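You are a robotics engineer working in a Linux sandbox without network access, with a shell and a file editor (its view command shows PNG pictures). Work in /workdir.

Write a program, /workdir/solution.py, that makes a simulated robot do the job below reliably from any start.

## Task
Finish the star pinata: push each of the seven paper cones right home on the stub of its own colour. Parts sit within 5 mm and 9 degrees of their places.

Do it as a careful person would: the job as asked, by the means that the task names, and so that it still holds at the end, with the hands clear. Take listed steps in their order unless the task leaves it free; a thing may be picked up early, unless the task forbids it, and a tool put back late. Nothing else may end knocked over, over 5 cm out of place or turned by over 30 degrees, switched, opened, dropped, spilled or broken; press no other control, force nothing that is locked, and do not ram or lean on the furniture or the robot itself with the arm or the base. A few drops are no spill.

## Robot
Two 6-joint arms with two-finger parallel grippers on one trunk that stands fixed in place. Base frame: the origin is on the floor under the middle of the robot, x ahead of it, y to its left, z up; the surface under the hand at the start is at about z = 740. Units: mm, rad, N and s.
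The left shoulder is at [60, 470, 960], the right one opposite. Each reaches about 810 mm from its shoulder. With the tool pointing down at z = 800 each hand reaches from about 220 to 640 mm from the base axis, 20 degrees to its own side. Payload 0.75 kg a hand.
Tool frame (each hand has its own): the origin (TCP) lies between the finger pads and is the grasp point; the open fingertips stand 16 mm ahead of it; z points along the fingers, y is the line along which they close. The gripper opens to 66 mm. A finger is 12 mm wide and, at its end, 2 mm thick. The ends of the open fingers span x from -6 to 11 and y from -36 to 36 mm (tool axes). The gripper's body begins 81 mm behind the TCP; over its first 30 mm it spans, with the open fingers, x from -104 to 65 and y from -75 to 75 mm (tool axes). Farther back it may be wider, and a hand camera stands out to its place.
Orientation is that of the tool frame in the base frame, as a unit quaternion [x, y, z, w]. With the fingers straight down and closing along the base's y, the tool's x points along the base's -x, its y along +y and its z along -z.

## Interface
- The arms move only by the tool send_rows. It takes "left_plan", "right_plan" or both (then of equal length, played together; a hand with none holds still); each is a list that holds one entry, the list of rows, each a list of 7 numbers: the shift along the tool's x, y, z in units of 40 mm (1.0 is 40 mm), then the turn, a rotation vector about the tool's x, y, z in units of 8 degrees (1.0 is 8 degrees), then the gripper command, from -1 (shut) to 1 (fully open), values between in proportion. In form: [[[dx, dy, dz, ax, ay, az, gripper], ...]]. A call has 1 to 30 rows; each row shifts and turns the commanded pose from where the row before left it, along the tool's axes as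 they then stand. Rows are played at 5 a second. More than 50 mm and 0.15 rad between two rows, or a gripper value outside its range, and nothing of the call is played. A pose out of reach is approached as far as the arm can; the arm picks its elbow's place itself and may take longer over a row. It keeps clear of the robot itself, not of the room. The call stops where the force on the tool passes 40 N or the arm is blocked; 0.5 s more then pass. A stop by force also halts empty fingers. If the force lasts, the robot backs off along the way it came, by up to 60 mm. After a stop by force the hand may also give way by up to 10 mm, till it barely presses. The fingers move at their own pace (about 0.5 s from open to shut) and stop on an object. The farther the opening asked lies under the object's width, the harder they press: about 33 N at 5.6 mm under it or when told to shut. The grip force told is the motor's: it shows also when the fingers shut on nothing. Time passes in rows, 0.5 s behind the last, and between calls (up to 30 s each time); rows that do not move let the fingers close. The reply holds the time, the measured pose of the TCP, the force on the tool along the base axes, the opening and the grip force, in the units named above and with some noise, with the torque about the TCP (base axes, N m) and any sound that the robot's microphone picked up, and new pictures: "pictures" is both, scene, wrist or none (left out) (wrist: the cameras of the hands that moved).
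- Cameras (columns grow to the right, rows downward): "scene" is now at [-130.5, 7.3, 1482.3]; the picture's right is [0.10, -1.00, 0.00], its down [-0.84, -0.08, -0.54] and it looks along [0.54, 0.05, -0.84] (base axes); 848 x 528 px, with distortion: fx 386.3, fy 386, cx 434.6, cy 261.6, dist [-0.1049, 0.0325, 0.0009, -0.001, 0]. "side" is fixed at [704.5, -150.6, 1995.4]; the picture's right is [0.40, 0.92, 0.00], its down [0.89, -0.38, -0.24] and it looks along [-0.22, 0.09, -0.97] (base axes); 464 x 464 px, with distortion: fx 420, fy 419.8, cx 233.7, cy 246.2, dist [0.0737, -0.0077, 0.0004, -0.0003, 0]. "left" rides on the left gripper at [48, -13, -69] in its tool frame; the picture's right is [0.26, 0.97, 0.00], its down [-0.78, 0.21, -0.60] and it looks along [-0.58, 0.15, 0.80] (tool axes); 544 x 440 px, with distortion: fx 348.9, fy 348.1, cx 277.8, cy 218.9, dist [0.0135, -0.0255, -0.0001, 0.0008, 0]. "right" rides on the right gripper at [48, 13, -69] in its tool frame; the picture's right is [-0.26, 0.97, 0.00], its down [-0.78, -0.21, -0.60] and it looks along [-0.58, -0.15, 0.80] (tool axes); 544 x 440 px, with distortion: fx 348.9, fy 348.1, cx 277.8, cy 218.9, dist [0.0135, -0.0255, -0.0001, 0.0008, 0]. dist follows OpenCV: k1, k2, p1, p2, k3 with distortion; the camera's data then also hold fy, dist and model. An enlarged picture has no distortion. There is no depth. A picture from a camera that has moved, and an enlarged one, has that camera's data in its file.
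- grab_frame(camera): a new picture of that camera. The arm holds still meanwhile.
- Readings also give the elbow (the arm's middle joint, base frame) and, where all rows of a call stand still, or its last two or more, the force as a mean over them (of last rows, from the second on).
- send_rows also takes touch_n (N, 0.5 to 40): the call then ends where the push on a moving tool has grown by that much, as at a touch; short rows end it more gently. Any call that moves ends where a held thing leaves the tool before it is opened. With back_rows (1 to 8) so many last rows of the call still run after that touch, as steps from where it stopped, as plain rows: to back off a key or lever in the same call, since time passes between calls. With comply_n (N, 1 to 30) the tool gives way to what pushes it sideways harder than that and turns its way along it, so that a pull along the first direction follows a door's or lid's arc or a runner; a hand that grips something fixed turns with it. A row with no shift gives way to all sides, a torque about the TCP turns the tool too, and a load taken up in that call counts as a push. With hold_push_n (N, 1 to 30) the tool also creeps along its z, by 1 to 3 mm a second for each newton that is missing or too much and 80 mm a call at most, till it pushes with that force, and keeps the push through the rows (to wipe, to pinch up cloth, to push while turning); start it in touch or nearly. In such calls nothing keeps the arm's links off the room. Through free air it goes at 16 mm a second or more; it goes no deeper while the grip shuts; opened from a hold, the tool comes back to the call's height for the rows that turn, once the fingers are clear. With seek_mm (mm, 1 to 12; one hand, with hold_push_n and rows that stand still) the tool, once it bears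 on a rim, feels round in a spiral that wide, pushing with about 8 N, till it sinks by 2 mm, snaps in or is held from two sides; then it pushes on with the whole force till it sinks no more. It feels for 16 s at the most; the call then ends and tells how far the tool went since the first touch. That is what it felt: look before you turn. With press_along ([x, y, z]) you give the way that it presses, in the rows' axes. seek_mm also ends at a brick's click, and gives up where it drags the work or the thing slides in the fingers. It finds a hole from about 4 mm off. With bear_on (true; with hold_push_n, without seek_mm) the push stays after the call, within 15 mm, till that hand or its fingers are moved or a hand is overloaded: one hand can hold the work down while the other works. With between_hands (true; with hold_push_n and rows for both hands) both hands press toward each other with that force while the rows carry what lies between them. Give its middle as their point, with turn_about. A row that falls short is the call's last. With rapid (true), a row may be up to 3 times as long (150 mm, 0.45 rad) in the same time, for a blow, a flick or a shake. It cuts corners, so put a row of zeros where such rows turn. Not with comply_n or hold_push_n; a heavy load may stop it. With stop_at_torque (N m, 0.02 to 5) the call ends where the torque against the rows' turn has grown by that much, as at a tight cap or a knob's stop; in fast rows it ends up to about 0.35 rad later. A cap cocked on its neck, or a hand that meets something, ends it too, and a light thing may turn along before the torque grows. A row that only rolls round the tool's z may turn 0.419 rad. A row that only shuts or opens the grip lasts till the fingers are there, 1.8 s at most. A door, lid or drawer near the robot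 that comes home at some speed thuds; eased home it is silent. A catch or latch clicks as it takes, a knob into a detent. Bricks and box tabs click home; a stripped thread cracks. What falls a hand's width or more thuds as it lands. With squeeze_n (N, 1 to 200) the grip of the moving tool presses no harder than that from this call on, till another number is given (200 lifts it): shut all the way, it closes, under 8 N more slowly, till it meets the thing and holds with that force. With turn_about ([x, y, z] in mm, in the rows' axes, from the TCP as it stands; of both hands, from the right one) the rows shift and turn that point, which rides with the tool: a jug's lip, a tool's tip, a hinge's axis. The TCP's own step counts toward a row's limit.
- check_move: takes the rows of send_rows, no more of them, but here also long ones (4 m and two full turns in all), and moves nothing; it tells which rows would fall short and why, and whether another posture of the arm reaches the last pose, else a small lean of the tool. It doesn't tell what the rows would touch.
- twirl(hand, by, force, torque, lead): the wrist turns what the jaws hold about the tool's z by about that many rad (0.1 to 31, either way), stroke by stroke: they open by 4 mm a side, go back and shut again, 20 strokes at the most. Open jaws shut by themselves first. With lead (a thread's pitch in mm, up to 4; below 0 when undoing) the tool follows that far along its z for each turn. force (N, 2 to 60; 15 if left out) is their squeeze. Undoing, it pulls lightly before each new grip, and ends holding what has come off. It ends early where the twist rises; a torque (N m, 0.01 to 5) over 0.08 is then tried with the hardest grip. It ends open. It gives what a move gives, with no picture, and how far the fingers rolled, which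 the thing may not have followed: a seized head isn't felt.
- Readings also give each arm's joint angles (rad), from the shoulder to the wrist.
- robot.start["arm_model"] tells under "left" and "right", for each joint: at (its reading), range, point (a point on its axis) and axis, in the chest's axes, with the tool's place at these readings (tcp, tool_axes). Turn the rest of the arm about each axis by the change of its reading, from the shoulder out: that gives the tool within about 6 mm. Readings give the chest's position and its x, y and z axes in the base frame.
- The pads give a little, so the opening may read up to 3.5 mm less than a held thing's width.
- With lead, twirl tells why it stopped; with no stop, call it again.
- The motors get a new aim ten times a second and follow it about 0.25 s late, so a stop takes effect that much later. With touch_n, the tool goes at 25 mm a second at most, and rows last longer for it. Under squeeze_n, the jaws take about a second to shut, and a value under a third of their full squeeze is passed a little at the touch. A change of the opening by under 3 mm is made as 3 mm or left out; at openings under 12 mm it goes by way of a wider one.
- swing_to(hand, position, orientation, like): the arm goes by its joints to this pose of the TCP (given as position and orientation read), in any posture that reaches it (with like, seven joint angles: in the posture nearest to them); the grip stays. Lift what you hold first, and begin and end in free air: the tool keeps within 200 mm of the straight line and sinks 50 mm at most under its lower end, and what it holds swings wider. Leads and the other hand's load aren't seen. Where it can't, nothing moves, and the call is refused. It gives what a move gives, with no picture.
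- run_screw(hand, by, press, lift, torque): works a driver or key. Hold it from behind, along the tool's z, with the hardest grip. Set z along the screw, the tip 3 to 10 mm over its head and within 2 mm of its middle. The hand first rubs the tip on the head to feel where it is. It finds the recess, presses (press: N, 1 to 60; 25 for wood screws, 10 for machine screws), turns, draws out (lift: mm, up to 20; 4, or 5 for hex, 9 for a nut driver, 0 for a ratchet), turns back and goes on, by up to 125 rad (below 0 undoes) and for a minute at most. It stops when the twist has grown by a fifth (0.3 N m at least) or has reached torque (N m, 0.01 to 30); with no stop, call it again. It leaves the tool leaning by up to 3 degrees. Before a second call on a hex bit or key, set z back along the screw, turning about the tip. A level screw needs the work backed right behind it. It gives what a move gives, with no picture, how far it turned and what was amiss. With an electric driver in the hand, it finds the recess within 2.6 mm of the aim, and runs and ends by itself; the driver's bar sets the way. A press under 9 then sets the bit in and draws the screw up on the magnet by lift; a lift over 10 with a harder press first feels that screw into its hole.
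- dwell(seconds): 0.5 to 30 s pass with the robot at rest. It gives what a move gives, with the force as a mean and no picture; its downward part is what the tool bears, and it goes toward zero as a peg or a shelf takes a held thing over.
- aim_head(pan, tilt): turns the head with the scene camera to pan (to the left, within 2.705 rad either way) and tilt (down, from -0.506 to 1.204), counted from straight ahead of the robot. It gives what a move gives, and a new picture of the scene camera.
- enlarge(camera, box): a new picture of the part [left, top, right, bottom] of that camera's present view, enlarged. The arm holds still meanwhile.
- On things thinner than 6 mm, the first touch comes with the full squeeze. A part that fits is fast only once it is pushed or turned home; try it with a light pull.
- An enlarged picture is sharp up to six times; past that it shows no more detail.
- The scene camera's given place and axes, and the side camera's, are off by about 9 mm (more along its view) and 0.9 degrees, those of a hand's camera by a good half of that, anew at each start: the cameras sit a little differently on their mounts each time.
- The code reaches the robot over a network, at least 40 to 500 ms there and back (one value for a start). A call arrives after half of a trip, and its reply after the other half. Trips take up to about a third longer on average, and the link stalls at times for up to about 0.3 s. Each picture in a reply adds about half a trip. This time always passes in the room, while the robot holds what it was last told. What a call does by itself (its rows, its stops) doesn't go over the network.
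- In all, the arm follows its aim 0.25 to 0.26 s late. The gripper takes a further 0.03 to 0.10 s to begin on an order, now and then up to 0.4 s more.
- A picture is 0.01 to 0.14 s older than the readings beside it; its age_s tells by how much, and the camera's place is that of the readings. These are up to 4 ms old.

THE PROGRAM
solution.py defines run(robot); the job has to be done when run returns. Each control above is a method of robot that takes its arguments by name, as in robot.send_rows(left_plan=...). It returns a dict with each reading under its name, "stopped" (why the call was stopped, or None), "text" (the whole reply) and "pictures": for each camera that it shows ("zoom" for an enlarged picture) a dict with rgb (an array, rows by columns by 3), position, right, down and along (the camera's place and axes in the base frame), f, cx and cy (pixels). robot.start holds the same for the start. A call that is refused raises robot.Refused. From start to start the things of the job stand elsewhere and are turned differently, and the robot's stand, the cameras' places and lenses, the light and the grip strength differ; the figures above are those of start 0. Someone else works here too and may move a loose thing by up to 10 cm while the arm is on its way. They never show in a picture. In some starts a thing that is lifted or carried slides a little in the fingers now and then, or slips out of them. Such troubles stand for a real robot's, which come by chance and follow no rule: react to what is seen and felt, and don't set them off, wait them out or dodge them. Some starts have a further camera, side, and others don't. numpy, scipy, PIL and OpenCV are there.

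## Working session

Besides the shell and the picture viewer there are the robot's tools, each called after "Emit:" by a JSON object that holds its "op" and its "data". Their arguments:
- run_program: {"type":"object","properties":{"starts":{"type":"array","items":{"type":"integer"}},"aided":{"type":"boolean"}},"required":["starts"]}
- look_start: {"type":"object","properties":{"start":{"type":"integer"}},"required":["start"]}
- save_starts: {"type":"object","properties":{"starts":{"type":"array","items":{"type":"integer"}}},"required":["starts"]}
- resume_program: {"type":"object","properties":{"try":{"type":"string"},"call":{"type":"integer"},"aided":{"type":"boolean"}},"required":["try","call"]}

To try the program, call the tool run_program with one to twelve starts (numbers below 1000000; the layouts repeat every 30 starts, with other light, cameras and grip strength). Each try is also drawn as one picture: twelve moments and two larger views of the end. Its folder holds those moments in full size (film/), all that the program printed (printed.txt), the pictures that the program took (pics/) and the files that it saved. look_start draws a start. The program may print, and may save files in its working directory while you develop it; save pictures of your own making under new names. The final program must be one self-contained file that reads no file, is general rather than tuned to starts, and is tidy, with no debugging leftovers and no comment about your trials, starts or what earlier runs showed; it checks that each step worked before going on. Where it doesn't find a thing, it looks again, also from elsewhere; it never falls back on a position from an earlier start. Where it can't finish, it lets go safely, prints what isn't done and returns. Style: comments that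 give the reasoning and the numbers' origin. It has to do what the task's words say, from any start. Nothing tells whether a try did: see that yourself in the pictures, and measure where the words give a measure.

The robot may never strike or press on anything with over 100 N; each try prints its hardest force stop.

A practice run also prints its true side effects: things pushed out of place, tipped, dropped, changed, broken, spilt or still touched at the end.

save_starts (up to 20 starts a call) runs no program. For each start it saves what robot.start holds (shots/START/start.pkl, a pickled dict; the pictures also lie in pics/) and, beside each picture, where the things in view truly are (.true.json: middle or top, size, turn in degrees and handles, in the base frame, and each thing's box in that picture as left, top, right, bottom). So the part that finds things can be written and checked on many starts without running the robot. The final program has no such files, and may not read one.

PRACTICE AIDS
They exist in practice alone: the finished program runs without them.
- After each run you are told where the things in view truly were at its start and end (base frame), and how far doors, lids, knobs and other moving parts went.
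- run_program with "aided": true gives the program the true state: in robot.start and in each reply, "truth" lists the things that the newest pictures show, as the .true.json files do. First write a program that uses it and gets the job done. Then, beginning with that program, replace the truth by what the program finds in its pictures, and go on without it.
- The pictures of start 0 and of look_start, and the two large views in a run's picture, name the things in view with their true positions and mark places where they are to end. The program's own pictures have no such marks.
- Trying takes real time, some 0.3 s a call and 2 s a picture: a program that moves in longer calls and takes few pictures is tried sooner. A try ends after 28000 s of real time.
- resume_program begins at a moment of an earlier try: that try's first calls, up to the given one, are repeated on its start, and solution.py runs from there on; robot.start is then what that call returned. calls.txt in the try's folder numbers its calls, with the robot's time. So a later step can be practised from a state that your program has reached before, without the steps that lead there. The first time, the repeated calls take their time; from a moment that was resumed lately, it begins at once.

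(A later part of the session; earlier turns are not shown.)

Emit:
{"op": "run_program", "data": {"starts": [0,5,14,17,21,26], "aided": true}}

```text
start 0: the program ran to its end; ended at 204 s after 120 calls; force stops 0; side effects: none; picture: runs/019_start0/film.png
truly, at the start (base frame, mm): pinata ball middle [594.0, 38.0, 849.0], turned -35.0 degrees; paper cone middle [387.0, -481.0, 801.0], turned 62.0 degrees; paper cone middle [355.0, 394.0, 801.0], turned 96.0 degrees; paper cone middle [383.0, -262.0, 801.0], turned -17.0 degrees; paper cone middle [495.0, -402.0, 801.0], turned -62.0 degrees; paper cone middle [355.0, 242.0, 801.0], turned -142.0 degrees; paper cone middle [419.0, 466.0, 801.0], turned 43.0 degrees; paper cone middle [365.0, 123.0, 801.0], turned 105.0 degrees
truly, at the end (base frame, mm): pinata ball middle [686.0, 12.0, 849.0], turned -37.0 degrees; paper cone middle [387.0, -481.0, 801.0], turned 62.0 degrees; paper cone middle [355.0, 394.0, 801.0], turned 96.0 degrees; paper cone middle [383.0, -262.0, 801.0], turned -17.0 degrees; paper cone middle [495.0, -402.0, 801.0], turned -62.0 degrees; paper cone middle [574.0, -36.0, 905.0], turned -74.0 degrees; paper cone middle [419.0, 466.0, 801.0], turned 43.0 degrees; paper cone middle [365.0, 123.0, 801.0], turned 105.0 degrees
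find the ball.
c43 t71 ball 0.764367816091954
c50 t71 SURVEY ball [679.2  31. ] 143.5 loose ye(345,408) gr(382,-246) or(496,-385) pi(388,-466) pu(409,481) bl(348,257) re(359,138) seated  missing [] leaf [ 889. -313.]
    true ball [686.  12.] 143 
c53 t86 see_ball 0.70 [  0.1 -13.3 -10.9] [-1.1  1.   0.3]
c55 t89 see_ball 0.69 [ 0.1 -0.9 -0.1] [-0.1  0.1  0.3]
c57 t94 see_ball 0.68 [2.6 1.3 6.3] [ 0.5 -0.7 -0.1]
      errors right 3 [ 0.3  0.  -0.1  2.  -1.1 -1. ] [-1.9  3.7  0.3] [-0.3 -0.2  0. ]
c60 t99 ball 0.7658045977011494
c67 t99 SURVEY ball [679.2  31. ] 143.5 loose ye(345,408) gr(382,-246) or(496,-385) pi(388,-465) pu(409,481) bl(348,257) re(359,138) seated  missing [] leaf [ 889. -313.]
    true ball [686.  12.] 143 
c68 t99 plan blue left 24 [-15.3  47.1  83.9 -30.3  85.5 149.5]
c70 t116 see_cone blue 0.74 [-6.7 -4.2  6. ] [-0.4  1.  -0. ]
c75 t123 see_cone blue 0.67 [ 1.3  0.5 -0.8] [ 0.2 -0.4 -0. ]
c77 t126 see_cone blue 0.44 [-0.7 -0.3 -0.9] [ 0.2 -0.4 -0. ]
c81 t137 see_held blue 0.36 [-3.1  1.9  1.2] [-1.  -0.5 -0. ] gap 42.2
c84 t147 see_held blue 0.91 [-2.6  1.8  1.3] [-0.8 -0.9  0. ] gap 42.2
c84 t147 see_ball 0.76 [3.6 1.5 2.8] [ 0.7 -0.3 -0.2]
c88 t156 see_held blue 0.74 [-2.7  1.5  1.5] [-0.7 -1.4 -0. ] gap 42.2
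c88 t156 see_ball 0.76 [-0.7 -1.6 -2.9] [0.6 0.7 0. ]
c90 t159 see_held blue 0.69 [-2.6  1.6  1.5] [-0.7 -1.3 -0. ] gap 42.2
c90 t159 see_ball 0.54 [0.  0.2 0. ] [-0.2  0.1 -0.1]
c96 t167 see_held blue 0.70 [-3.   1.3  1.5] [-0.8 -1.2 -0. ] gap 42.2
c96 t167 see_ball 0.59 [ 0.3  0.3 -0. ] [-0.1  0.1  0.2]
c96 t167 push blue [-1.  -1.7 28. ] [ 0.4 -0.1] lag [ 1.2 -0.6  0.4] F [-3.7, 5.3, 1.5] true [ 2.4 -1.2 27.6] 69
c105 t179 see_held blue 0.70 [-3.5  1.4  1.6] [-0.7 -1.5 -0. ] gap 42.7
c105 t179 see_ball 0.71 [ 0.1 -0.1  0.2] [0.  0.  0.1]
c105 t179 push blue [1.4 0.1 1.3] [-0.3 -0.6] lag [ 3.2  3.4 -0.8] F [7.2, -10.1, 2.2] true [1.3 0.8 0.8] 69
c107 t182 see_held blue 0.70 [-3.5  1.5  1.6] [-0.7 -1.5 -0. ] gap 42.7
c107 t182 see_ball 0.74 [-0.1  0.1  0. ] [0. 0. 0.]
c107 t182 push blue [ 1.3 -0.2  1.2] [-0.6 -0.2] lag [ 5.6  3.4 -1.9] F [-8.0, 7.5, 1.2] true [1.3 0.8 0.8] 68
c113 t196 ball 0.7977707006369427
c119 t196 SURVEY ball [679.3  30.7] 143.6 loose ye(345,408) gr(382,-246) or(496,-385) pi(388,-465) pu(408,481) re(359,138) seated bl[ 0.6 -0.1  2.8][0.2 0.1] missing [] leaf [ 889. -313.]
    true ball [686.  12.] 143 bl [2.5 0.4 1.3] 70
Not done: the yellow, green, orange, pink, purple, red cone(s).
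real 303 calls 120

start 5: the program ran to its end; ended at 152 s after 107 calls; force stops 0; side effects: pinata yellow is still touched; picture: runs/019_start5/film.png
truly, at the start (base frame, mm): pinata ball middle [522.0, -178.0, 849.0], turned 140.0 degrees; paper cone middle [392.0, -587.0, 801.0], turned -144.0 degrees; paper cone middle [436.0, 200.0, 801.0], turned -90.0 degrees; paper cone middle [446.0, -489.0, 801.0], turned 35.0 degrees; paper cone middle [446.0, -375.0, 801.0], turned -7.0 degrees; paper cone middle [338.0, 6.0, 801.0], turned 76.0 degrees; paper cone middle [606.0, 118.0, 801.0], turned 65.0 degrees; paper cone middle [499.0, 55.0, 801.0], turned -113.0 degrees
truly, at the end (base frame, mm): pinata ball middle [448.0, -140.0, 849.0], turned 135.0 degrees; paper cone middle [392.0, -587.0, 801.0], turned -144.0 degrees; paper cone middle [438.0, 117.0, 982.0], turned -102.0 degrees; paper cone middle [446.0, -489.0, 801.0], turned 35.0 degrees; paper cone middle [446.0, -375.0, 801.0], turned -7.0 degrees; paper cone middle [338.0, 6.0, 801.0], turned 76.0 degrees; paper cone middle [606.0, 118.0, 801.0], turned 65.0 degrees; paper cone middle [499.0, 55.0, 801.0], turned -113.0 degrees
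0.2 -0.  -2.4  0.6  4.1] [ 2.6  3.9 -3. ] [ 0.2 -0.3  0.1]
c26 t38 ball 0.7795163584637269
c33 t38 SURVEY ball [ 521.7 -176.7] -40.3 loose ye(438,201) gr(448,-488) or(448,-374) pi(393,-586) pu(608,119) bl(339,6) re(500,56) seated  missing [] leaf [ 852. -496.]
    true ball [ 522. -178.] -40 
c36 t48 see_ball 0.78 [6.8 1.6 6.1] [ 0.6 -2.  -1.4]
c38 t52 see_ball 0.79 [ 0.9 -0.3 -1. ] [-0.1 -0.4 -0.6]
c40 t56 see_ball 0.73 [-1.3  1.   0.4] [ 0.3 -0.1 -0.1]
      errors right 3 [-0.   0.4  0.1  0.6  1.5 -1.4] [ 5.3 -0.5  2.5] [ 0.2  0.1 -0. ]
c43 t60 ball 0.7738264580369844
c50 t60 SURVEY ball [ 521.7 -176.7] -40.3 loose ye(438,201) gr(448,-488) or(448,-374) pi(394,-586) pu(608,119) bl(339,6) re(500,56) seated  missing [] leaf [ 852. -496.]
    true ball [ 522. -178.] -40 
c51 t60 stroke right to [ 450. -140.] -45 25 [ 28.1  22.2  75.    4.7  72.4 -31.3]
c53 t77 see_ball 0.78 [ 0.4  0.5 -0.9] [-0.1 -0.1 -0.3]
c58 t83 see_ball 0.76 [-0.9  0.2 -0. ] [-0.1  0.   0.1]
c60 t86 see_ball 0.77 [-0.4  0.1 -0.3] [ 0.   0.  -0.1]
c63 t95 carry lag [-7.6  8.5 11.2] [ 1.2 -0.7  1.1] F [10.9, 5.5, -3.9] 32.2 ([459.0, -150.0, 850.0], 138.0, 0)
c65 t98 carry lag [ 4.4  1.1 11.5] [ 1.2 -1.2 -0.5] F [-7.4, -5.9, -11.5] 32.2 ([447.0, -143.0, 850.0], 140.0, 0)
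c67 t102 carry lag [ 2.4 -1.6 -1.3] [ 0.3 -0.3 -0.4] F [-2.2, -2.8, 12.0] 32.2 ([448.0, -140.0, 850.0], 135.0, 0)
c73 t110 ball 0.7869318181818182
c80 t110 SURVEY ball [ 448.3 -139.5] -45.3 loose ye(438,201) gr(448,-488) or(448,-374) pi(393,-586) pu(608,119) bl(339,6) re(500,56) seated  missing [] leaf [ 852. -496.]
    true ball [ 448. -140.] -45 
c81 t110 plan yellow left 25 [-54.1  25.2 132.4 -63.4 -33.8  24.5]
c85 t125 see_cone yellow 0.97 [1.9 0.1 0.4] [-0.4 -1.8  0. ]
c90 t134 see_cone yellow 0.99 [-0.4 -3.4  0.4] [-0.7  0.1 -0. ]
c92 t137 see_cone yellow 0.99 [-0.1  0.4  0.4] [0.1 0.  0. ]
c96 t146 see_held yellow 0.92 [-1.2  1.5  0.1] [0. 1. 0.] gap 42.0
Trouble: swing_to was refused: it found no way there; nothing moved.
Trouble: swing_to was refused: it found no way there; nothing moved.
Trouble: swing_to was refused: it found no way there; nothing moved.
Trouble: swing_to was refused: it found no way there; nothing moved.
Trouble: swing_to was refused: it found no way there; nothing moved.
Trouble: swing_to was refused: it found no way there; nothing moved.
Trouble: swing_to was refused: it found no way there; nothing moved.
ABORT ('swing_to was refused: it found no way there; nothing moved',)
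real 227 calls 99

start 14: the program ran to its end; ended at 260 s after 150 calls; force stops 0; side effects: pinata yellow is still touched; picture: runs/019_start14/film.png
truly, at the start (base frame, mm): pinata ball middle [477.0, -239.0, 849.0], turned -108.0 degrees; paper cone middle [468.0, -542.0, 801.0], turned 165.0 degrees; paper cone middle [396.0, 187.0, 801.0], turned 8.0 degrees; paper cone middle [405.0, -448.0, 801.0], turned -142.0 degrees; paper cone middle [569.0, -442.0, 801.0], turned 180.0 degrees; paper cone middle [329.0, -1.0, 801.0], turned -71.0 degrees; paper cone middle [478.0, 124.0, 801.0], turned 45.0 degrees; paper cone middle [569.0, -56.0, 801.0], turned 90.0 degrees
truly, at the end (base frame, mm): pinata ball middle [398.0, -97.0, 849.0], turned 137.0 degrees; paper cone middle [468.0, -542.0, 801.0], turned 165.0 degrees; paper cone middle [408.0, 177.0, 961.0], turned 10.0 degrees; paper cone middle [405.0, -448.0, 801.0], turned -142.0 degrees; paper cone middle [569.0, -442.0, 801.0], turned 180.0 degrees; paper cone middle [329.0, -1.0, 801.0], turned -71.0 degrees; paper cone middle [478.0, 124.0, 801.0], turned 45.0 degrees; paper cone middle [569.0, -56.0, 801.0], turned 90.0 degrees
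  0.3] F [-0.7, 1.3, -11.9] 32.4 ([399.0, -99.0, 850.0], -109.0, 0)
c69 t132 carry lag [ 5.4 -3.4 -2. ] [ 0.3 -0.8 -0.1] F [-2.3, 1.2, 12.9] 32.4 ([397.0, -92.0, 850.0], 155.0, 0)
c76 t145 ball 0.7805907172995781
c83 t145 SURVEY ball [385.5 -95.5] -25.6 loose ye(388,184) gr(390,-451) or(554,-446) pi(453,-545) pu(470,120) bl(319,-3) re(558,-61) seated  missing [] leaf [ 819. -491.]
    true ball [397. -93.] -25 
c84 t145 stroke left to [ 390. -100.] -45 25 [-56.9  25.6  77.5  -9.5  36.8  12.1]
c86 t160 see_ball 0.00 [ 1.1  1.7 -5.1] [-0.3 -0.4  0.1]
Trouble: the ball is not where it was.
c89 t166 ball 0.7801418439716312
c96 t166 SURVEY ball [ 388.9 -159.7] -25.2 loose ye(388,184) gr(390,-451) or(554,-446) pi(453,-545) pu(470,120) bl(319,-3) re(558,-62) seated  missing [] leaf [ 819. -491.]
    true ball [ 401. -157.] -25 
c97 t166 stroke right to [ 390. -100.] -45 25 [50.8 11.6 90.9 -7.4 72.2 59.7]
c99 t180 see_ball 0.79 [-0.1 -3.7  1.3] [-0.2 -0.4 -0.1]
c103 t186 see_ball 0.75 [-0.5  0.1 -0.5] [-0.1  0.  -0. ]
c105 t189 see_ball 0.73 [ 0.3  0.6 -0.1] [-0.  -0.1  0.1]
c108 t197 carry lag [ 0.9  5.  11.9] [ 1.3 -1.4  0.6] F [-6.8, -8.2, -11.4] 32.8 ([402.0, -105.0, 851.0], 155.0, 1)
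c110 t199 carry lag [ 0.1  1.4 11.8] [ 1.2 -1.2  0.2] F [5.9, 6.6, -2.6] 32.8 ([402.0, -101.0, 851.0], 155.0, 1)
c112 t204 carry lag [ 4.2 -1.6 -0.2] [ 0.7 -0.6 -0.8] F [-2.0, -0.5, 12.0] 32.8 ([398.0, -97.0, 850.0], 137.0, 0)
c118 t216 ball 0.7794943820224719
c125 t216 SURVEY ball [ 386.2 -100.2] -43.9 loose ye(388,184) gr(390,-451) or(554,-446) pi(453,-545) pu(470,120) bl(319,-3) re(558,-62) seated  missing [] leaf [ 819. -491.]
    true ball [398. -97.] -43 
c126 t216 plan yellow left 25 [-25.3  22.5 140.4  46.2 -34.5 -17.9]
c130 t232 see_cone yellow 0.94 [ 0.8 -1.5 -2.1] [-1.5 -1.1  0. ]
c134 t239 see_cone yellow 0.93 [-0.3  0.1  1.2] [0.3 0.2 0. ]
c138 t244 see_cone yellow 0.88 [-0.1  0.4  0.1] [0.3 0.1 0. ]
c142 t255 see_held yellow 0.79 [-1.3  1.3 -1.6] [-0.5  2.3  0. ] gap 42.5
Trouble: swing_to was refused: it found no way there; nothing moved.
Trouble: swing_to was refused: it found no way there; nothing moved.
Trouble: swing_to was refused: it found no way there; nothing moved.
Trouble: swing_to was refused: it found no way there; nothing moved.
Trouble: swing_to was refused: it found no way there; nothing moved.
Trouble: swing_to was refused: it found no way there; nothing moved.
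ABORT ('swing_to was refused: it found no way there; nothing moved',)
real 350 calls 143

start 17: the program ran to its end; ended at 170 s after 143 calls; force stops 0; side effects: pinata yellow is still touched; picture: runs/019_start17/film.png
truly, at the start (base frame, mm): pinata ball middle [661.0, -105.0, 849.0], turned 166.0 degrees; paper cone middle [396.0, -510.0, 801.0], turned -54.0 degrees; paper cone middle [405.0, 112.0, 801.0], turned 61.0 degrees; paper cone middle [438.0, -273.0, 801.0], turned 64.0 degrees; paper cone middle [517.0, -270.0, 801.0], turned -49.0 degrees; paper cone middle [426.0, -99.0, 801.0], turned 162.0 degrees; paper cone middle [646.0, 79.0, 801.0], turned -177.0 degrees; paper cone middle [507.0, 131.0, 801.0], turned -134.0 degrees
truly, at the end (base frame, mm): pinata ball middle [661.0, -105.0, 849.0], turned 166.0 degrees; paper cone middle [396.0, -510.0, 801.0], turned -54.0 degrees; paper cone middle [591.0, -261.0, 1256.0], turned 7.0 degrees; paper cone middle [438.0, -273.0, 801.0], turned 64.0 degrees; paper cone middle [517.0, -270.0, 801.0], turned -49.0 degrees; paper cone middle [426.0, -99.0, 801.0], turned 162.0 degrees; paper cone middle [646.0, 79.0, 801.0], turned -177.0 degrees; paper cone middle [507.0, 131.0, 801.0], turned -134.0 degrees; steamer lid middle [495.0, 675.0, 766.0], turned -90.0 degrees
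t82 see_held yellow 0.94 [-1.1 -0.9 -0.7] [ 0.3  0.4 -0. ] gap 42.1
Trouble: swing_to was refused: it found no way there; nothing moved.
c68 t90 ball 0.7607655502392344
c73 t90 SURVEY ball [656.1 -98.3] -13.2 loose gr(436,-268) or(516,-265) pu(641,86) bl(423,-94) re(501,136) seated pi[-0.8 -1.8 -4.1][-6.2  3.1] missing [] leaf [ 875. -459.]
    true ball [ 661. -105.] -14 pi [139.3  51.   62.1] 0
Trouble: swing_to was refused: it found no way there; nothing moved.
c78 t102 ball 0.7548076923076923
c83 t102 SURVEY ball [656.1 -98.3] -13.2 loose gr(436,-268) or(516,-265) pu(641,86) bl(423,-94) re(501,136) seated pi[-0.2 -0.   0.2][-8.4  1.5] missing [] leaf [ 875. -459.]
    true ball [ 661. -105.] -14 pi [139.3  51.   62.1] 0
Trouble: swing_to was refused: it found no way there; nothing moved.
c88 t114 ball 0.7560192616372392
c93 t114 SURVEY ball [656.1 -98.3] -13.2 loose gr(436,-268) or(516,-265) pu(641,86) bl(423,-94) re(501,136) seated pi[-0.   0.5  0.3][-8.6  0.5] missing [] leaf [ 875. -459.]
    true ball [ 661. -105.] -14 pi [139.3  51.   62.1] 0
Trouble: swing_to was refused: it found no way there; nothing moved.
c98 t126 ball 0.7556270096463023
c103 t126 SURVEY ball [656.1 -98.3] -13.2 loose gr(436,-268) or(516,-265) pu(641,86) bl(423,-94) re(501,136) seated pi[-0.   0.4 -0. ][-8.5  0.6] missing [] leaf [ 875. -459.]
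    true ball [ 661. -105.] -14 pi [139.3  51.   62.1] 0
Trouble: swing_to was refused: it found no way there; nothing moved.
c108 t138 ball 0.7544141252006421
c113 t138 SURVEY ball [656.1 -98.3] -13.2 loose gr(436,-268) or(516,-265) pu(641,86) bl(423,-94) re(501,136) seated pi[-0.1  0.2 -1. ][-8.2  0.6] missing [] leaf [ 875. -459.]
    true ball [ 661. -105.] -14 pi [139.3  51.   62.1] 0
Trouble: swing_to was refused: it found no way there; nothing moved.
c118 t150 ball 0.7560192616372392
c123 t150 SURVEY ball [656.1 -98.3] -13.2 loose gr(436,-268) or(516,-265) pu(641,86) bl(423,-94) re(501,136) seated pi[-0.1  0.3  0. ][-8.5  0.7] missing [] leaf [ 875. -459.]
    true ball [ 661. -105.] -14 pi [139.3  51.   62.1] 0
Trouble: swing_to was refused: it found no way there; nothing moved.
c128 t162 ball 0.7544141252006421
c133 t162 SURVEY ball [656.1 -98.3] -13.2 loose gr(436,-268) or(516,-265) pu(641,86) bl(423,-94) re(501,136) seated pi[-0.2 -0.  -1.5][-7.   1.3] missing [] leaf [ 875. -459.]
    true ball [ 661. -105.] -14 pi [139.3  51.   62.1] 0
ABORT ('swing_to was refused: it found no way there; nothing moved',)
real 322 calls 135

start 21: the program ran to its end; ended at 220 s after 160 calls; force stops 0; side effects: pinata yellow is still touched; picture: runs/019_start21/film.png
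truly, at the start (base frame, mm): pinata ball middle [328.0, -30.0, 849.0], turned 28.0 degrees; paper cone middle [339.0, -342.0, 801.0], turned -23.0 degrees; paper cone middle [511.0, 342.0, 801.0], turned -80.0 degrees; paper cone middle [346.0, -256.0, 801.0], turned -148.0 degrees; paper cone middle [419.0, -350.0, 801.0], turned -15.0 degrees; paper cone middle [342.0, 158.0, 801.0], turned 171.0 degrees; paper cone middle [605.0, 225.0, 801.0], turned -167.0 degrees; paper cone middle [455.0, 172.0, 801.0], turned -140.0 degrees
truly, at the end (base frame, mm): pinata ball middle [327.0, -26.0, 849.0], turned 164.0 degrees; paper cone middle [339.0, -342.0, 801.0], turned -23.0 degrees; paper cone middle [540.0, 319.0, 976.0], turned -75.0 degrees; paper cone middle [346.0, -256.0, 801.0], turned -148.0 degrees; paper cone middle [419.0, -350.0, 801.0], turned -15.0 degrees; paper cone middle [342.0, 158.0, 801.0], turned 171.0 degrees; paper cone middle [605.0, 225.0, 801.0], turned -167.0 degrees; paper cone middle [455.0, 172.0, 801.0], turned -140.0 degrees; pinata leaflet middle [644.0, -394.0, 873.0], turned -78.0 degrees
(440,171) seated  missing [] leaf [ 671. -389.]
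    true ball [310. -33.] -48 
c83 t115 stroke left to [312.4 -29.4] -15 25 [-54.9  17.3  85.4 -18.7  56.9  42.4]
c85 t124 see_ball 0.80 [-0.2  0.3  0.5] [-0.   0.3 -0.3]
c88 t128 see_ball 0.75 [-0.3  0.1 -0.1] [ 0.1  0.1 -0.2]
c90 t130 see_ball 0.73 [ 0.4 -0.4  0.1] [-0. -0.  0.]
c94 t138 carry lag [10.5  2.3 10.2] [-1.3 -1.2  0.8] F [-7.2, 7.6, -8.0] 32.5 ([315.0, -31.0, 851.0], 131.0, 2)
c96 t140 carry lag [ 2.6  1.4 10.9] [-1.4 -0.5  1. ] F [4.4, -7.3, -3.4] 32.5 ([324.0, -30.0, 850.0], 130.0, 1)
c98 t147 carry lag [-1.9  0.6 -2.4] [-0.1 -0.   0.3] F [-1.0, 2.5, 11.1] 32.3 ([329.0, -29.0, 851.0], 157.0, 1)
c104 t157 ball 0.7905027932960894
      errors left 3 [-1.  -0.1  0.4  2.4 -0.2 -3.4] [-12.5  -2.2   0.4] [ 0.3 -0.5 -0.1]
c111 t157 SURVEY ball [312.1 -26.9] -23.5 loose ye(497,341) gr(330,-256) or(403,-350) pi(323,-342) pu(590,224) bl(326,158) re(440,172) seated  missing [] leaf [ 671. -389.]
    true ball [328. -27.] -23 
c112 t157 stroke left to [312.4 -29.4] -15 25 [-58.4  24.6  71.2  -5.4  74.5  17.9]
c114 t167 see_ball 0.75 [-0.6 -0.7  0.1] [-0.2  0.4 -0.5]
c117 t170 see_ball 0.72 [0.8 0.4 0.6] [ 0.2 -0.   0.1]
c119 t172 see_ball 0.69 [0.3 0.  0.1] [-0.  -0.1  0.1]
c122 t180 carry lag [ 0.7 -0.   0.7] [-0.5  0.1  1. ] F [2.1, -3.2, 6.9] 32.6 ([327.0, -26.0, 850.0], 164.0, 0)
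c128 t188 ball 0.793584379358438
c135 t188 SURVEY ball [311.  -25.6] -16.1 loose ye(497,341) gr(330,-256) or(403,-350) pi(323,-342) pu(590,224) bl(326,158) re(440,172) seated  missing [] leaf [ 671. -389.]
    true ball [327. -26.] -16 
c136 t188 plan yellow left 25 [  1.6  26.  132.1  59.2 -32.8 -23.7]
c140 t202 see_cone yellow 0.94 [ 1.6 -7.6  1.6] [-1.6 -1.1  0. ]
c144 t207 see_cone yellow 0.95 [0.9 3.9 1.8] [ 0.5 -0.4  0. ]
c146 t209 see_cone yellow 0.90 [-0.1  0.6  0.4] [ 0.1  0.4 -0. ]
c150 t217 see_held yellow 0.78 [-2.8  0.1 -0.4] [-1.8  3.   0. ] gap 42.0
Trouble: swing_to was refused: it found no way there; nothing moved.
Trouble: swing_to was refused: it found no way there; nothing moved.
Trouble: swing_to was refused: it found no way there; nothing moved.
Trouble: swing_to was refused: it found no way there; nothing moved.
Trouble: swing_to was refused: it found no way there; nothing moved.
Trouble: swing_to was refused: it found no way there; nothing moved.
Trouble: swing_to was refused: it found no way there; nothing moved.
ABORT ('swing_to was refused: it found no way there; nothing moved',)
real 341 calls 152

start 26: the program ran to its end; ended at 184 s after 137 calls; force stops 0; side effects: pinata yellow is still touched; picture: runs/019_start26/film.png
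truly, at the start (base frame, mm): pinata ball middle [548.0, -43.0, 849.0], turned -32.0 degrees; paper cone middle [435.0, -507.0, 801.0], turned -92.0 degrees; paper cone middle [278.0, 268.0, 801.0], turned -13.0 degrees; paper cone middle [396.0, -415.0, 801.0], turned -109.0 degrees; paper cone middle [616.0, -231.0, 801.0], turned -9.0 degrees; paper cone middle [290.0, 93.0, 801.0], turned 98.0 degrees; paper cone middle [559.0, 296.0, 801.0], turned -37.0 degrees; paper cone middle [360.0, 183.0, 801.0], turned 113.0 degrees; pinata leaflet middle [672.0, -503.0, 873.0], turned -89.0 degrees
truly, at the end (base frame, mm): pinata ball middle [376.0, -83.0, 849.0], turned 134.0 degrees; paper cone middle [435.0, -507.0, 801.0], turned -92.0 degrees; paper cone middle [443.0, 128.0, 1057.0], turned 29.0 degrees; paper cone middle [396.0, -415.0, 801.0], turned -109.0 degrees; paper cone middle [616.0, -231.0, 801.0], turned -9.0 degrees; paper cone middle [290.0, 93.0, 801.0], turned 98.0 degrees; paper cone middle [559.0, 296.0, 801.0], turned -37.0 degrees; paper cone middle [360.0, 183.0, 801.0], turned 113.0 degrees; pinata leaflet middle [672.0, -503.0, 873.0], turned -89.0 degrees
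 ball [541.1 -45.5] 148.0 loose ye(271,263) gr(392,-418) or(612,-234) pi(432,-510) pu(553,292) bl(284,89) re(354,179) seated  missing [] leaf [ 711. -505.]
    true ball [548. -43.] 148 
c51 t48 stroke right to [370. -80.] -45 16 [ 20.2  47.5  47.2  59.   77.7 -83.5]
c53 t65 see_ball 0.70 [1.4 5.  5.1] [0.3 0.6 0.3]
c58 t70 see_ball 0.64 [-0.6  0.2 -0.1] [0.  0.1 0.2]
c61 t74 see_ball 0.64 [ 0.1  0.2 -0.2] [ 0.1 -0.1  0. ]
c65 t86 carry lag [-6.6  4.  12.9] [ 1.2 -0.6  0. ] F [9.3, 4.1, -10.9] 32.1 ([384.0, -80.0, 850.0], -32.0, 0)
c67 t88 carry lag [-1.3  4.1 12.7] [ 1.3 -0.6 -0.2] F [-5.6, -2.6, -12.6] 32.1 ([379.0, -81.0, 850.0], -32.0, 0)
c69 t94 carry lag [-3.   3.4  0.3] [ 1.5 -0.2  0.4] F [-0.9, -5.0, 2.3] 32.1 ([380.0, -79.0, 849.0], 10.0, 0)
c75 t103 ball 0.7918424753867792
c82 t103 SURVEY ball [374.3 -82.7] -170.1 loose ye(271,263) gr(392,-418) or(612,-234) pi(432,-510) pu(553,292) bl(284,89) re(354,179) seated  missing [] leaf [ 711. -505.]
    true ball [380. -79.] -170 
c83 t103 stroke right to [370. -80.] -45 25 [ 57.9  33.5  56.1  -5.8  94.1 101.6]
c85 t113 see_ball 0.80 [-1.3 -1.8 -0.4] [-0.2 -0.5  0. ]
c89 t117 see_ball 0.69 [-0.4 -0.1 -0.2] [0. 0. 0.]
c92 t121 see_ball 0.65 [-0.3  0.1 -0.4] [-0.1  0.1 -0.1]
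c98 t140 carry lag [ 3.1  1.4 -1.3] [ 0.3 -0.6  0.3] F [-0.7, -0.3, 8.7] 32.8 ([376.0, -83.0, 850.0], 134.0, 1)
c104 t148 ball 0.7862165963431786
c111 t148 SURVEY ball [369.8 -86.4] -45.7 loose ye(271,263) gr(392,-418) or(612,-234) pi(432,-510) pu(552,292) bl(284,89) re(354,179) seated  missing [] leaf [ 711. -505.]
    true ball [376. -83.] -46 
c112 t148 plan yellow left 29 [ -2.6  24.7 135.5 119.8 -56.2 -24.8]
c116 t162 see_cone yellow 0.68 [-12.3   0.5   1.1] [-1.6  3.   0. ]
c120 t166 see_cone yellow 0.58 [ 1.2 -3.1 -1.4] [ 3.5 -2.  -0.1]
c122 t169 see_cone yellow 0.45 [1.8 2.  0.8] [0.2 0.1 0. ]
c127 t179 see_held yellow 0.48 [-1.1  1.1  2.3] [-1.  -1.2 -0. ] gap 42.2
Trouble: swing_to was refused: it found no way there; nothing moved.
Trouble: swing_to was refused: it found no way there; nothing moved.
Trouble: swing_to was refused: it found no way there; nothing moved.
Trouble: swing_to was refused: it found no way there; nothing moved.
Trouble: swing_to was refused: it found no way there; nothing moved.
Trouble: swing_to was refused: it found no way there; nothing moved.
Trouble: swing_to was refused: it found no way there; nothing moved.
ABORT ('swing_to was refused: it found no way there; nothing moved',)
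real 278 calls 129
```

```bash
cd /workdir; wc -l src/*.py dev/*.py; cat src/p1_base.py
```

```text
   171 src/p1_base.py
   399 src/p2_see.py
   286 src/p3_arm.py
   446 src/p4_plan.py
   471 src/p5_job.py
    15 dev/an3.py
    19 dev/an4.py
    34 dev/an5.py
    13 dev/cal1.py
    16 dev/cal2.py
    26 dev/cal3.py
    25 dev/col.py
    33 dev/e1.py
    33 dev/e2.py
    31 dev/e3.py
     6 dev/ed.py
    42 dev/fing.py
    96 dev/hook.py
    87 dev/lib0.py
    14 dev/mont.py
   125 dev/per0.py
    13 dev/plat.py
    32 dev/refit.py
    42 dev/t_plan.py
    24 dev/t_plan2.py
    17 dev/t_see.py
    41 dev/x1.py
    76 dev/x2.py
    34 dev/x3.py
    18 dev/x4.py
    34 dev/x5.py
  2719 total
"""Finish the star pinata: push seven paper cones home on the stubs of their colours.

The job goes in steps, and before each one the head camera surveys the table with the arms out
of its way. A step is one of these: a hand takes a cone by its collar and slides it on its stub;
it pushes a cone again that is not home; or, where no stub that is still bare can be reached, it
takes the ball by its top stub and moves and turns it. So the top cone comes last.

The joint readings are off by a centimetre and some degrees, so every grasp and every push is
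aimed by the hand's own camera, with outline models of the ball and the cones.

Units are mm, N and rad. A pose is a 4 x 4 matrix; most helpers also take stacks of poses.
"""
from collections import namedtuple
from copy import copy
from functools import cache
from itertools import product

import cv2
import numpy as np
from scipy.ndimage import map_coordinates
from scipy.optimize import least_squares
from scipy.spatial import ConvexHull
from scipy.spatial.distance import cdist
from scipy.spatial.transform import Rotation

DEG = np.pi / 180
UP = np.array([0.0, 0.0, 1.0])

# ------------------------------------------------------------------------------------------------
# The things. Their sizes were measured on enlarged pictures. Places along a stub count from the
# ball's middle, places along a cone from its mouth.
# ------------------------------------------------------------------------------------------------
TABLE = 740.0
BALL_Z = TABLE + 118.5
BALL_RADIUS = 63.0
RING = ["orange", "blue", "purple", "pink", "yellow", "green"]   # anticlockwise, seen from above
TOP = "red"
ORDER = ["yellow", "green", "orange", "pink", "purple", "blue", TOP]   # as on the leaflet
STUB_RISE = 22 * DEG
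STUB_TIP = 100.6
SEAT = 68.6                  # the rosette's face, where the mouth of a cone that is home rests
LYING_DIP = 8 * DEG          # a lying cone rests on its collar and its tip

# For each paper: the hues (degrees) over which its likeness rises and falls again, and the
# saturations over which it rises. Red, orange and yellow have long slopes, since in the shade they
# come close to the table's brown (hue 14 to 26, saturation 0.4 to 0.75).
PAPERS = {"red": (-12, -4, 7, 14, 0.4, 0.7), "orange": (10, 17, 28, 36, 0.55, 0.85),
          "yellow": (21, 36, 55, 70, 0.45, 0.75), "green": (70, 90, 140, 155, 0.25, 0.45),
          "blue": (203, 212, 238, 250, 0.25, 0.5), "purple": (248, 260, 305, 320, 0.25, 0.45),
          "pink": (314, 326, 350, 360, 0.3, 0.55), "gold": (20, 36, 52, 62, 0.35, 0.55),
          "gold on yellow": (10, 20, 32, 52, 0.3, 0.5)}

# Outlines of the round parts. "sides": (place, radius, place, radius, samples, roughness) of a
# wall. "rims": (place, radius, slope of the face before, of the face after, roughness).
# "marks": (place, radius, way out of the band) of the gold band's borders.
STUB_OUTLINE = {
    "sides": [(72.0, 16.4, 95.5, 16.4, 12, 0.1), (95.5, 16.4, STUB_TIP, 13.5, 2, 0.2)],
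    "rims": [(STUB_TIP, 13.5, 30, 90, 0.2), (95.5, 16.4, 0, 30, 0.2)]}
ROSETTE_OUTLINE = {"rims": [(SEAT, 26.6, 0, 90, 1.0), (62.2, 26.6, -90, 0, 1.2)]}
CONE_OUTLINE = {
    "sides": [(32.0, 20.0, 98.0, 4.47, 24, 0.1), (2.0, 23.1, 18.0, 23.0, 7, 0.4)],
    "marks": [(20.0, 22.4, -1), (28.0, 21.55, 1)]}
MOUTH_OUTLINE = {"rims": [(0.0, 22.6, -90, 0, 0.3)]}
STUB_PROFILE = [(SEAT, 16.4), (95.5, 16.4), (STUB_TIP, 13.5)]
ROSETTE_PROFILE = [(62.2, 27.5), (SEAT, 27.5)]
CONE_PROFILE = [(0.0, 23.0), (20.0, 23.0), (28.0, 21.5), (104.0, 3.0)]
TASSEL_PROFILE = [(104.0, 3.0), (119.0, 10.0)]
BALL_PROFILE = [(-64.0, 17.0), (-47.0, 47.0), (-17.0, 64.0), (17.0, 64.0), (47.0, 47.0), (64.0, 17.0)]


class Trouble(Exception):
    """A step did not work out; the hands are made safe and the job is looked at anew."""


# ------------------------------------------------------------------------------------------------
# Poses
# ------------------------------------------------------------------------------------------------
def unit(v):
    v = np.asarray(v, float)
    return v / np.linalg.norm(v, axis=-1, keepdims=True)


def wrap(angle):
    return (angle + np.pi) % (2 * np.pi) - np.pi


def pose(rotation=np.eye(3), place=(0.0, 0.0, 0.0)):
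    rotation, place = np.asarray(rotation, float), np.asarray(place, float)
    out = np.zeros(np.broadcast_shapes(rotation.shape[:-2], place.shape[:-1]) + (4, 4))
    out[..., :3, :3], out[..., :3, 3], out[..., 3, 3] = rotation, place, 1
    return out


def about(axis, angle):
    """The rotation(s) about the x, y or z axis (0, 1, 2)."""
    angle = np.asarray(angle, float)
    out = np.zeros(angle.shape + (3, 3))
    i, j = (axis + 1) % 3, (axis + 2) % 3
    out[..., axis, axis] = 1
    out[..., i, i] = out[..., j, j] = np.cos(angle)
    out[..., j, i], out[..., i, j] = np.sin(angle), -np.sin(angle)
    return out


def turn(vector):
    return Rotation.from_rotvec(vector).as_matrix()


def turn_vector(rotation):
    return Rotation.from_matrix(rotation).as_rotvec()


def inv(t):
    return np.linalg.inv(t)


def along(distance):
    """A shift along a frame's own z."""
    return pose(place=np.multiply.outer(distance, UP))


def shifted(t, shift):
    return pose(t[..., :3, :3], t[..., :3, 3] + shift)


def carry(t, points):
    return points @ np.swapaxes(t[..., :3, :3], -1, -2) + t[..., None, :3, 3]


def twist(start, end):
    """Shift and turn, along the outer axes, that lead from one pose to another."""
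    spin = turn_vector(end[..., :3, :3] @ np.swapaxes(start[..., :3, :3], -1, -2))
    return np.concatenate([end[..., :3, 3] - start[..., :3, 3], spin], -1)


def twisted(t, step):
    return pose(turn(step[..., 3:]) @ t[..., :3, :3], t[..., :3, 3] + step[..., :3])


def distance(a, b):
    return float(np.linalg.norm(a[:3, 3] - b[:3, 3]))


def angle_between(a, b):
    return float(np.arccos(np.clip(a @ b, -1, 1)))


def with_y_toward(t, y):
    """The same axis of a round thing, with its frame spun so that y points the given way."""
    z = t[:3, 2]
    x = unit(np.cross(y, z))
    return pose(np.stack([x, np.cross(z, x), z], 1), t[:3, 3])


def ball_pose(x, y, yaw):
    x, y = np.broadcast_arrays(x, y)
    return pose(about(2, yaw), np.stack([x, y, np.full(x.shape, BALL_Z)], -1))


def yaw_of(t):
    return float(np.arctan2(t[1, 0], t[0, 0]))


@cache
def stub_frame(colour):
    """A stub in the ball's frame: z runs out along it, and a side stub's x points downward."""
    if colour == TOP:
        return pose()
    return pose(about(2, RING.index(colour) * 60 * DEG) @ about(1, 90 * DEG - STUB_RISE))
```

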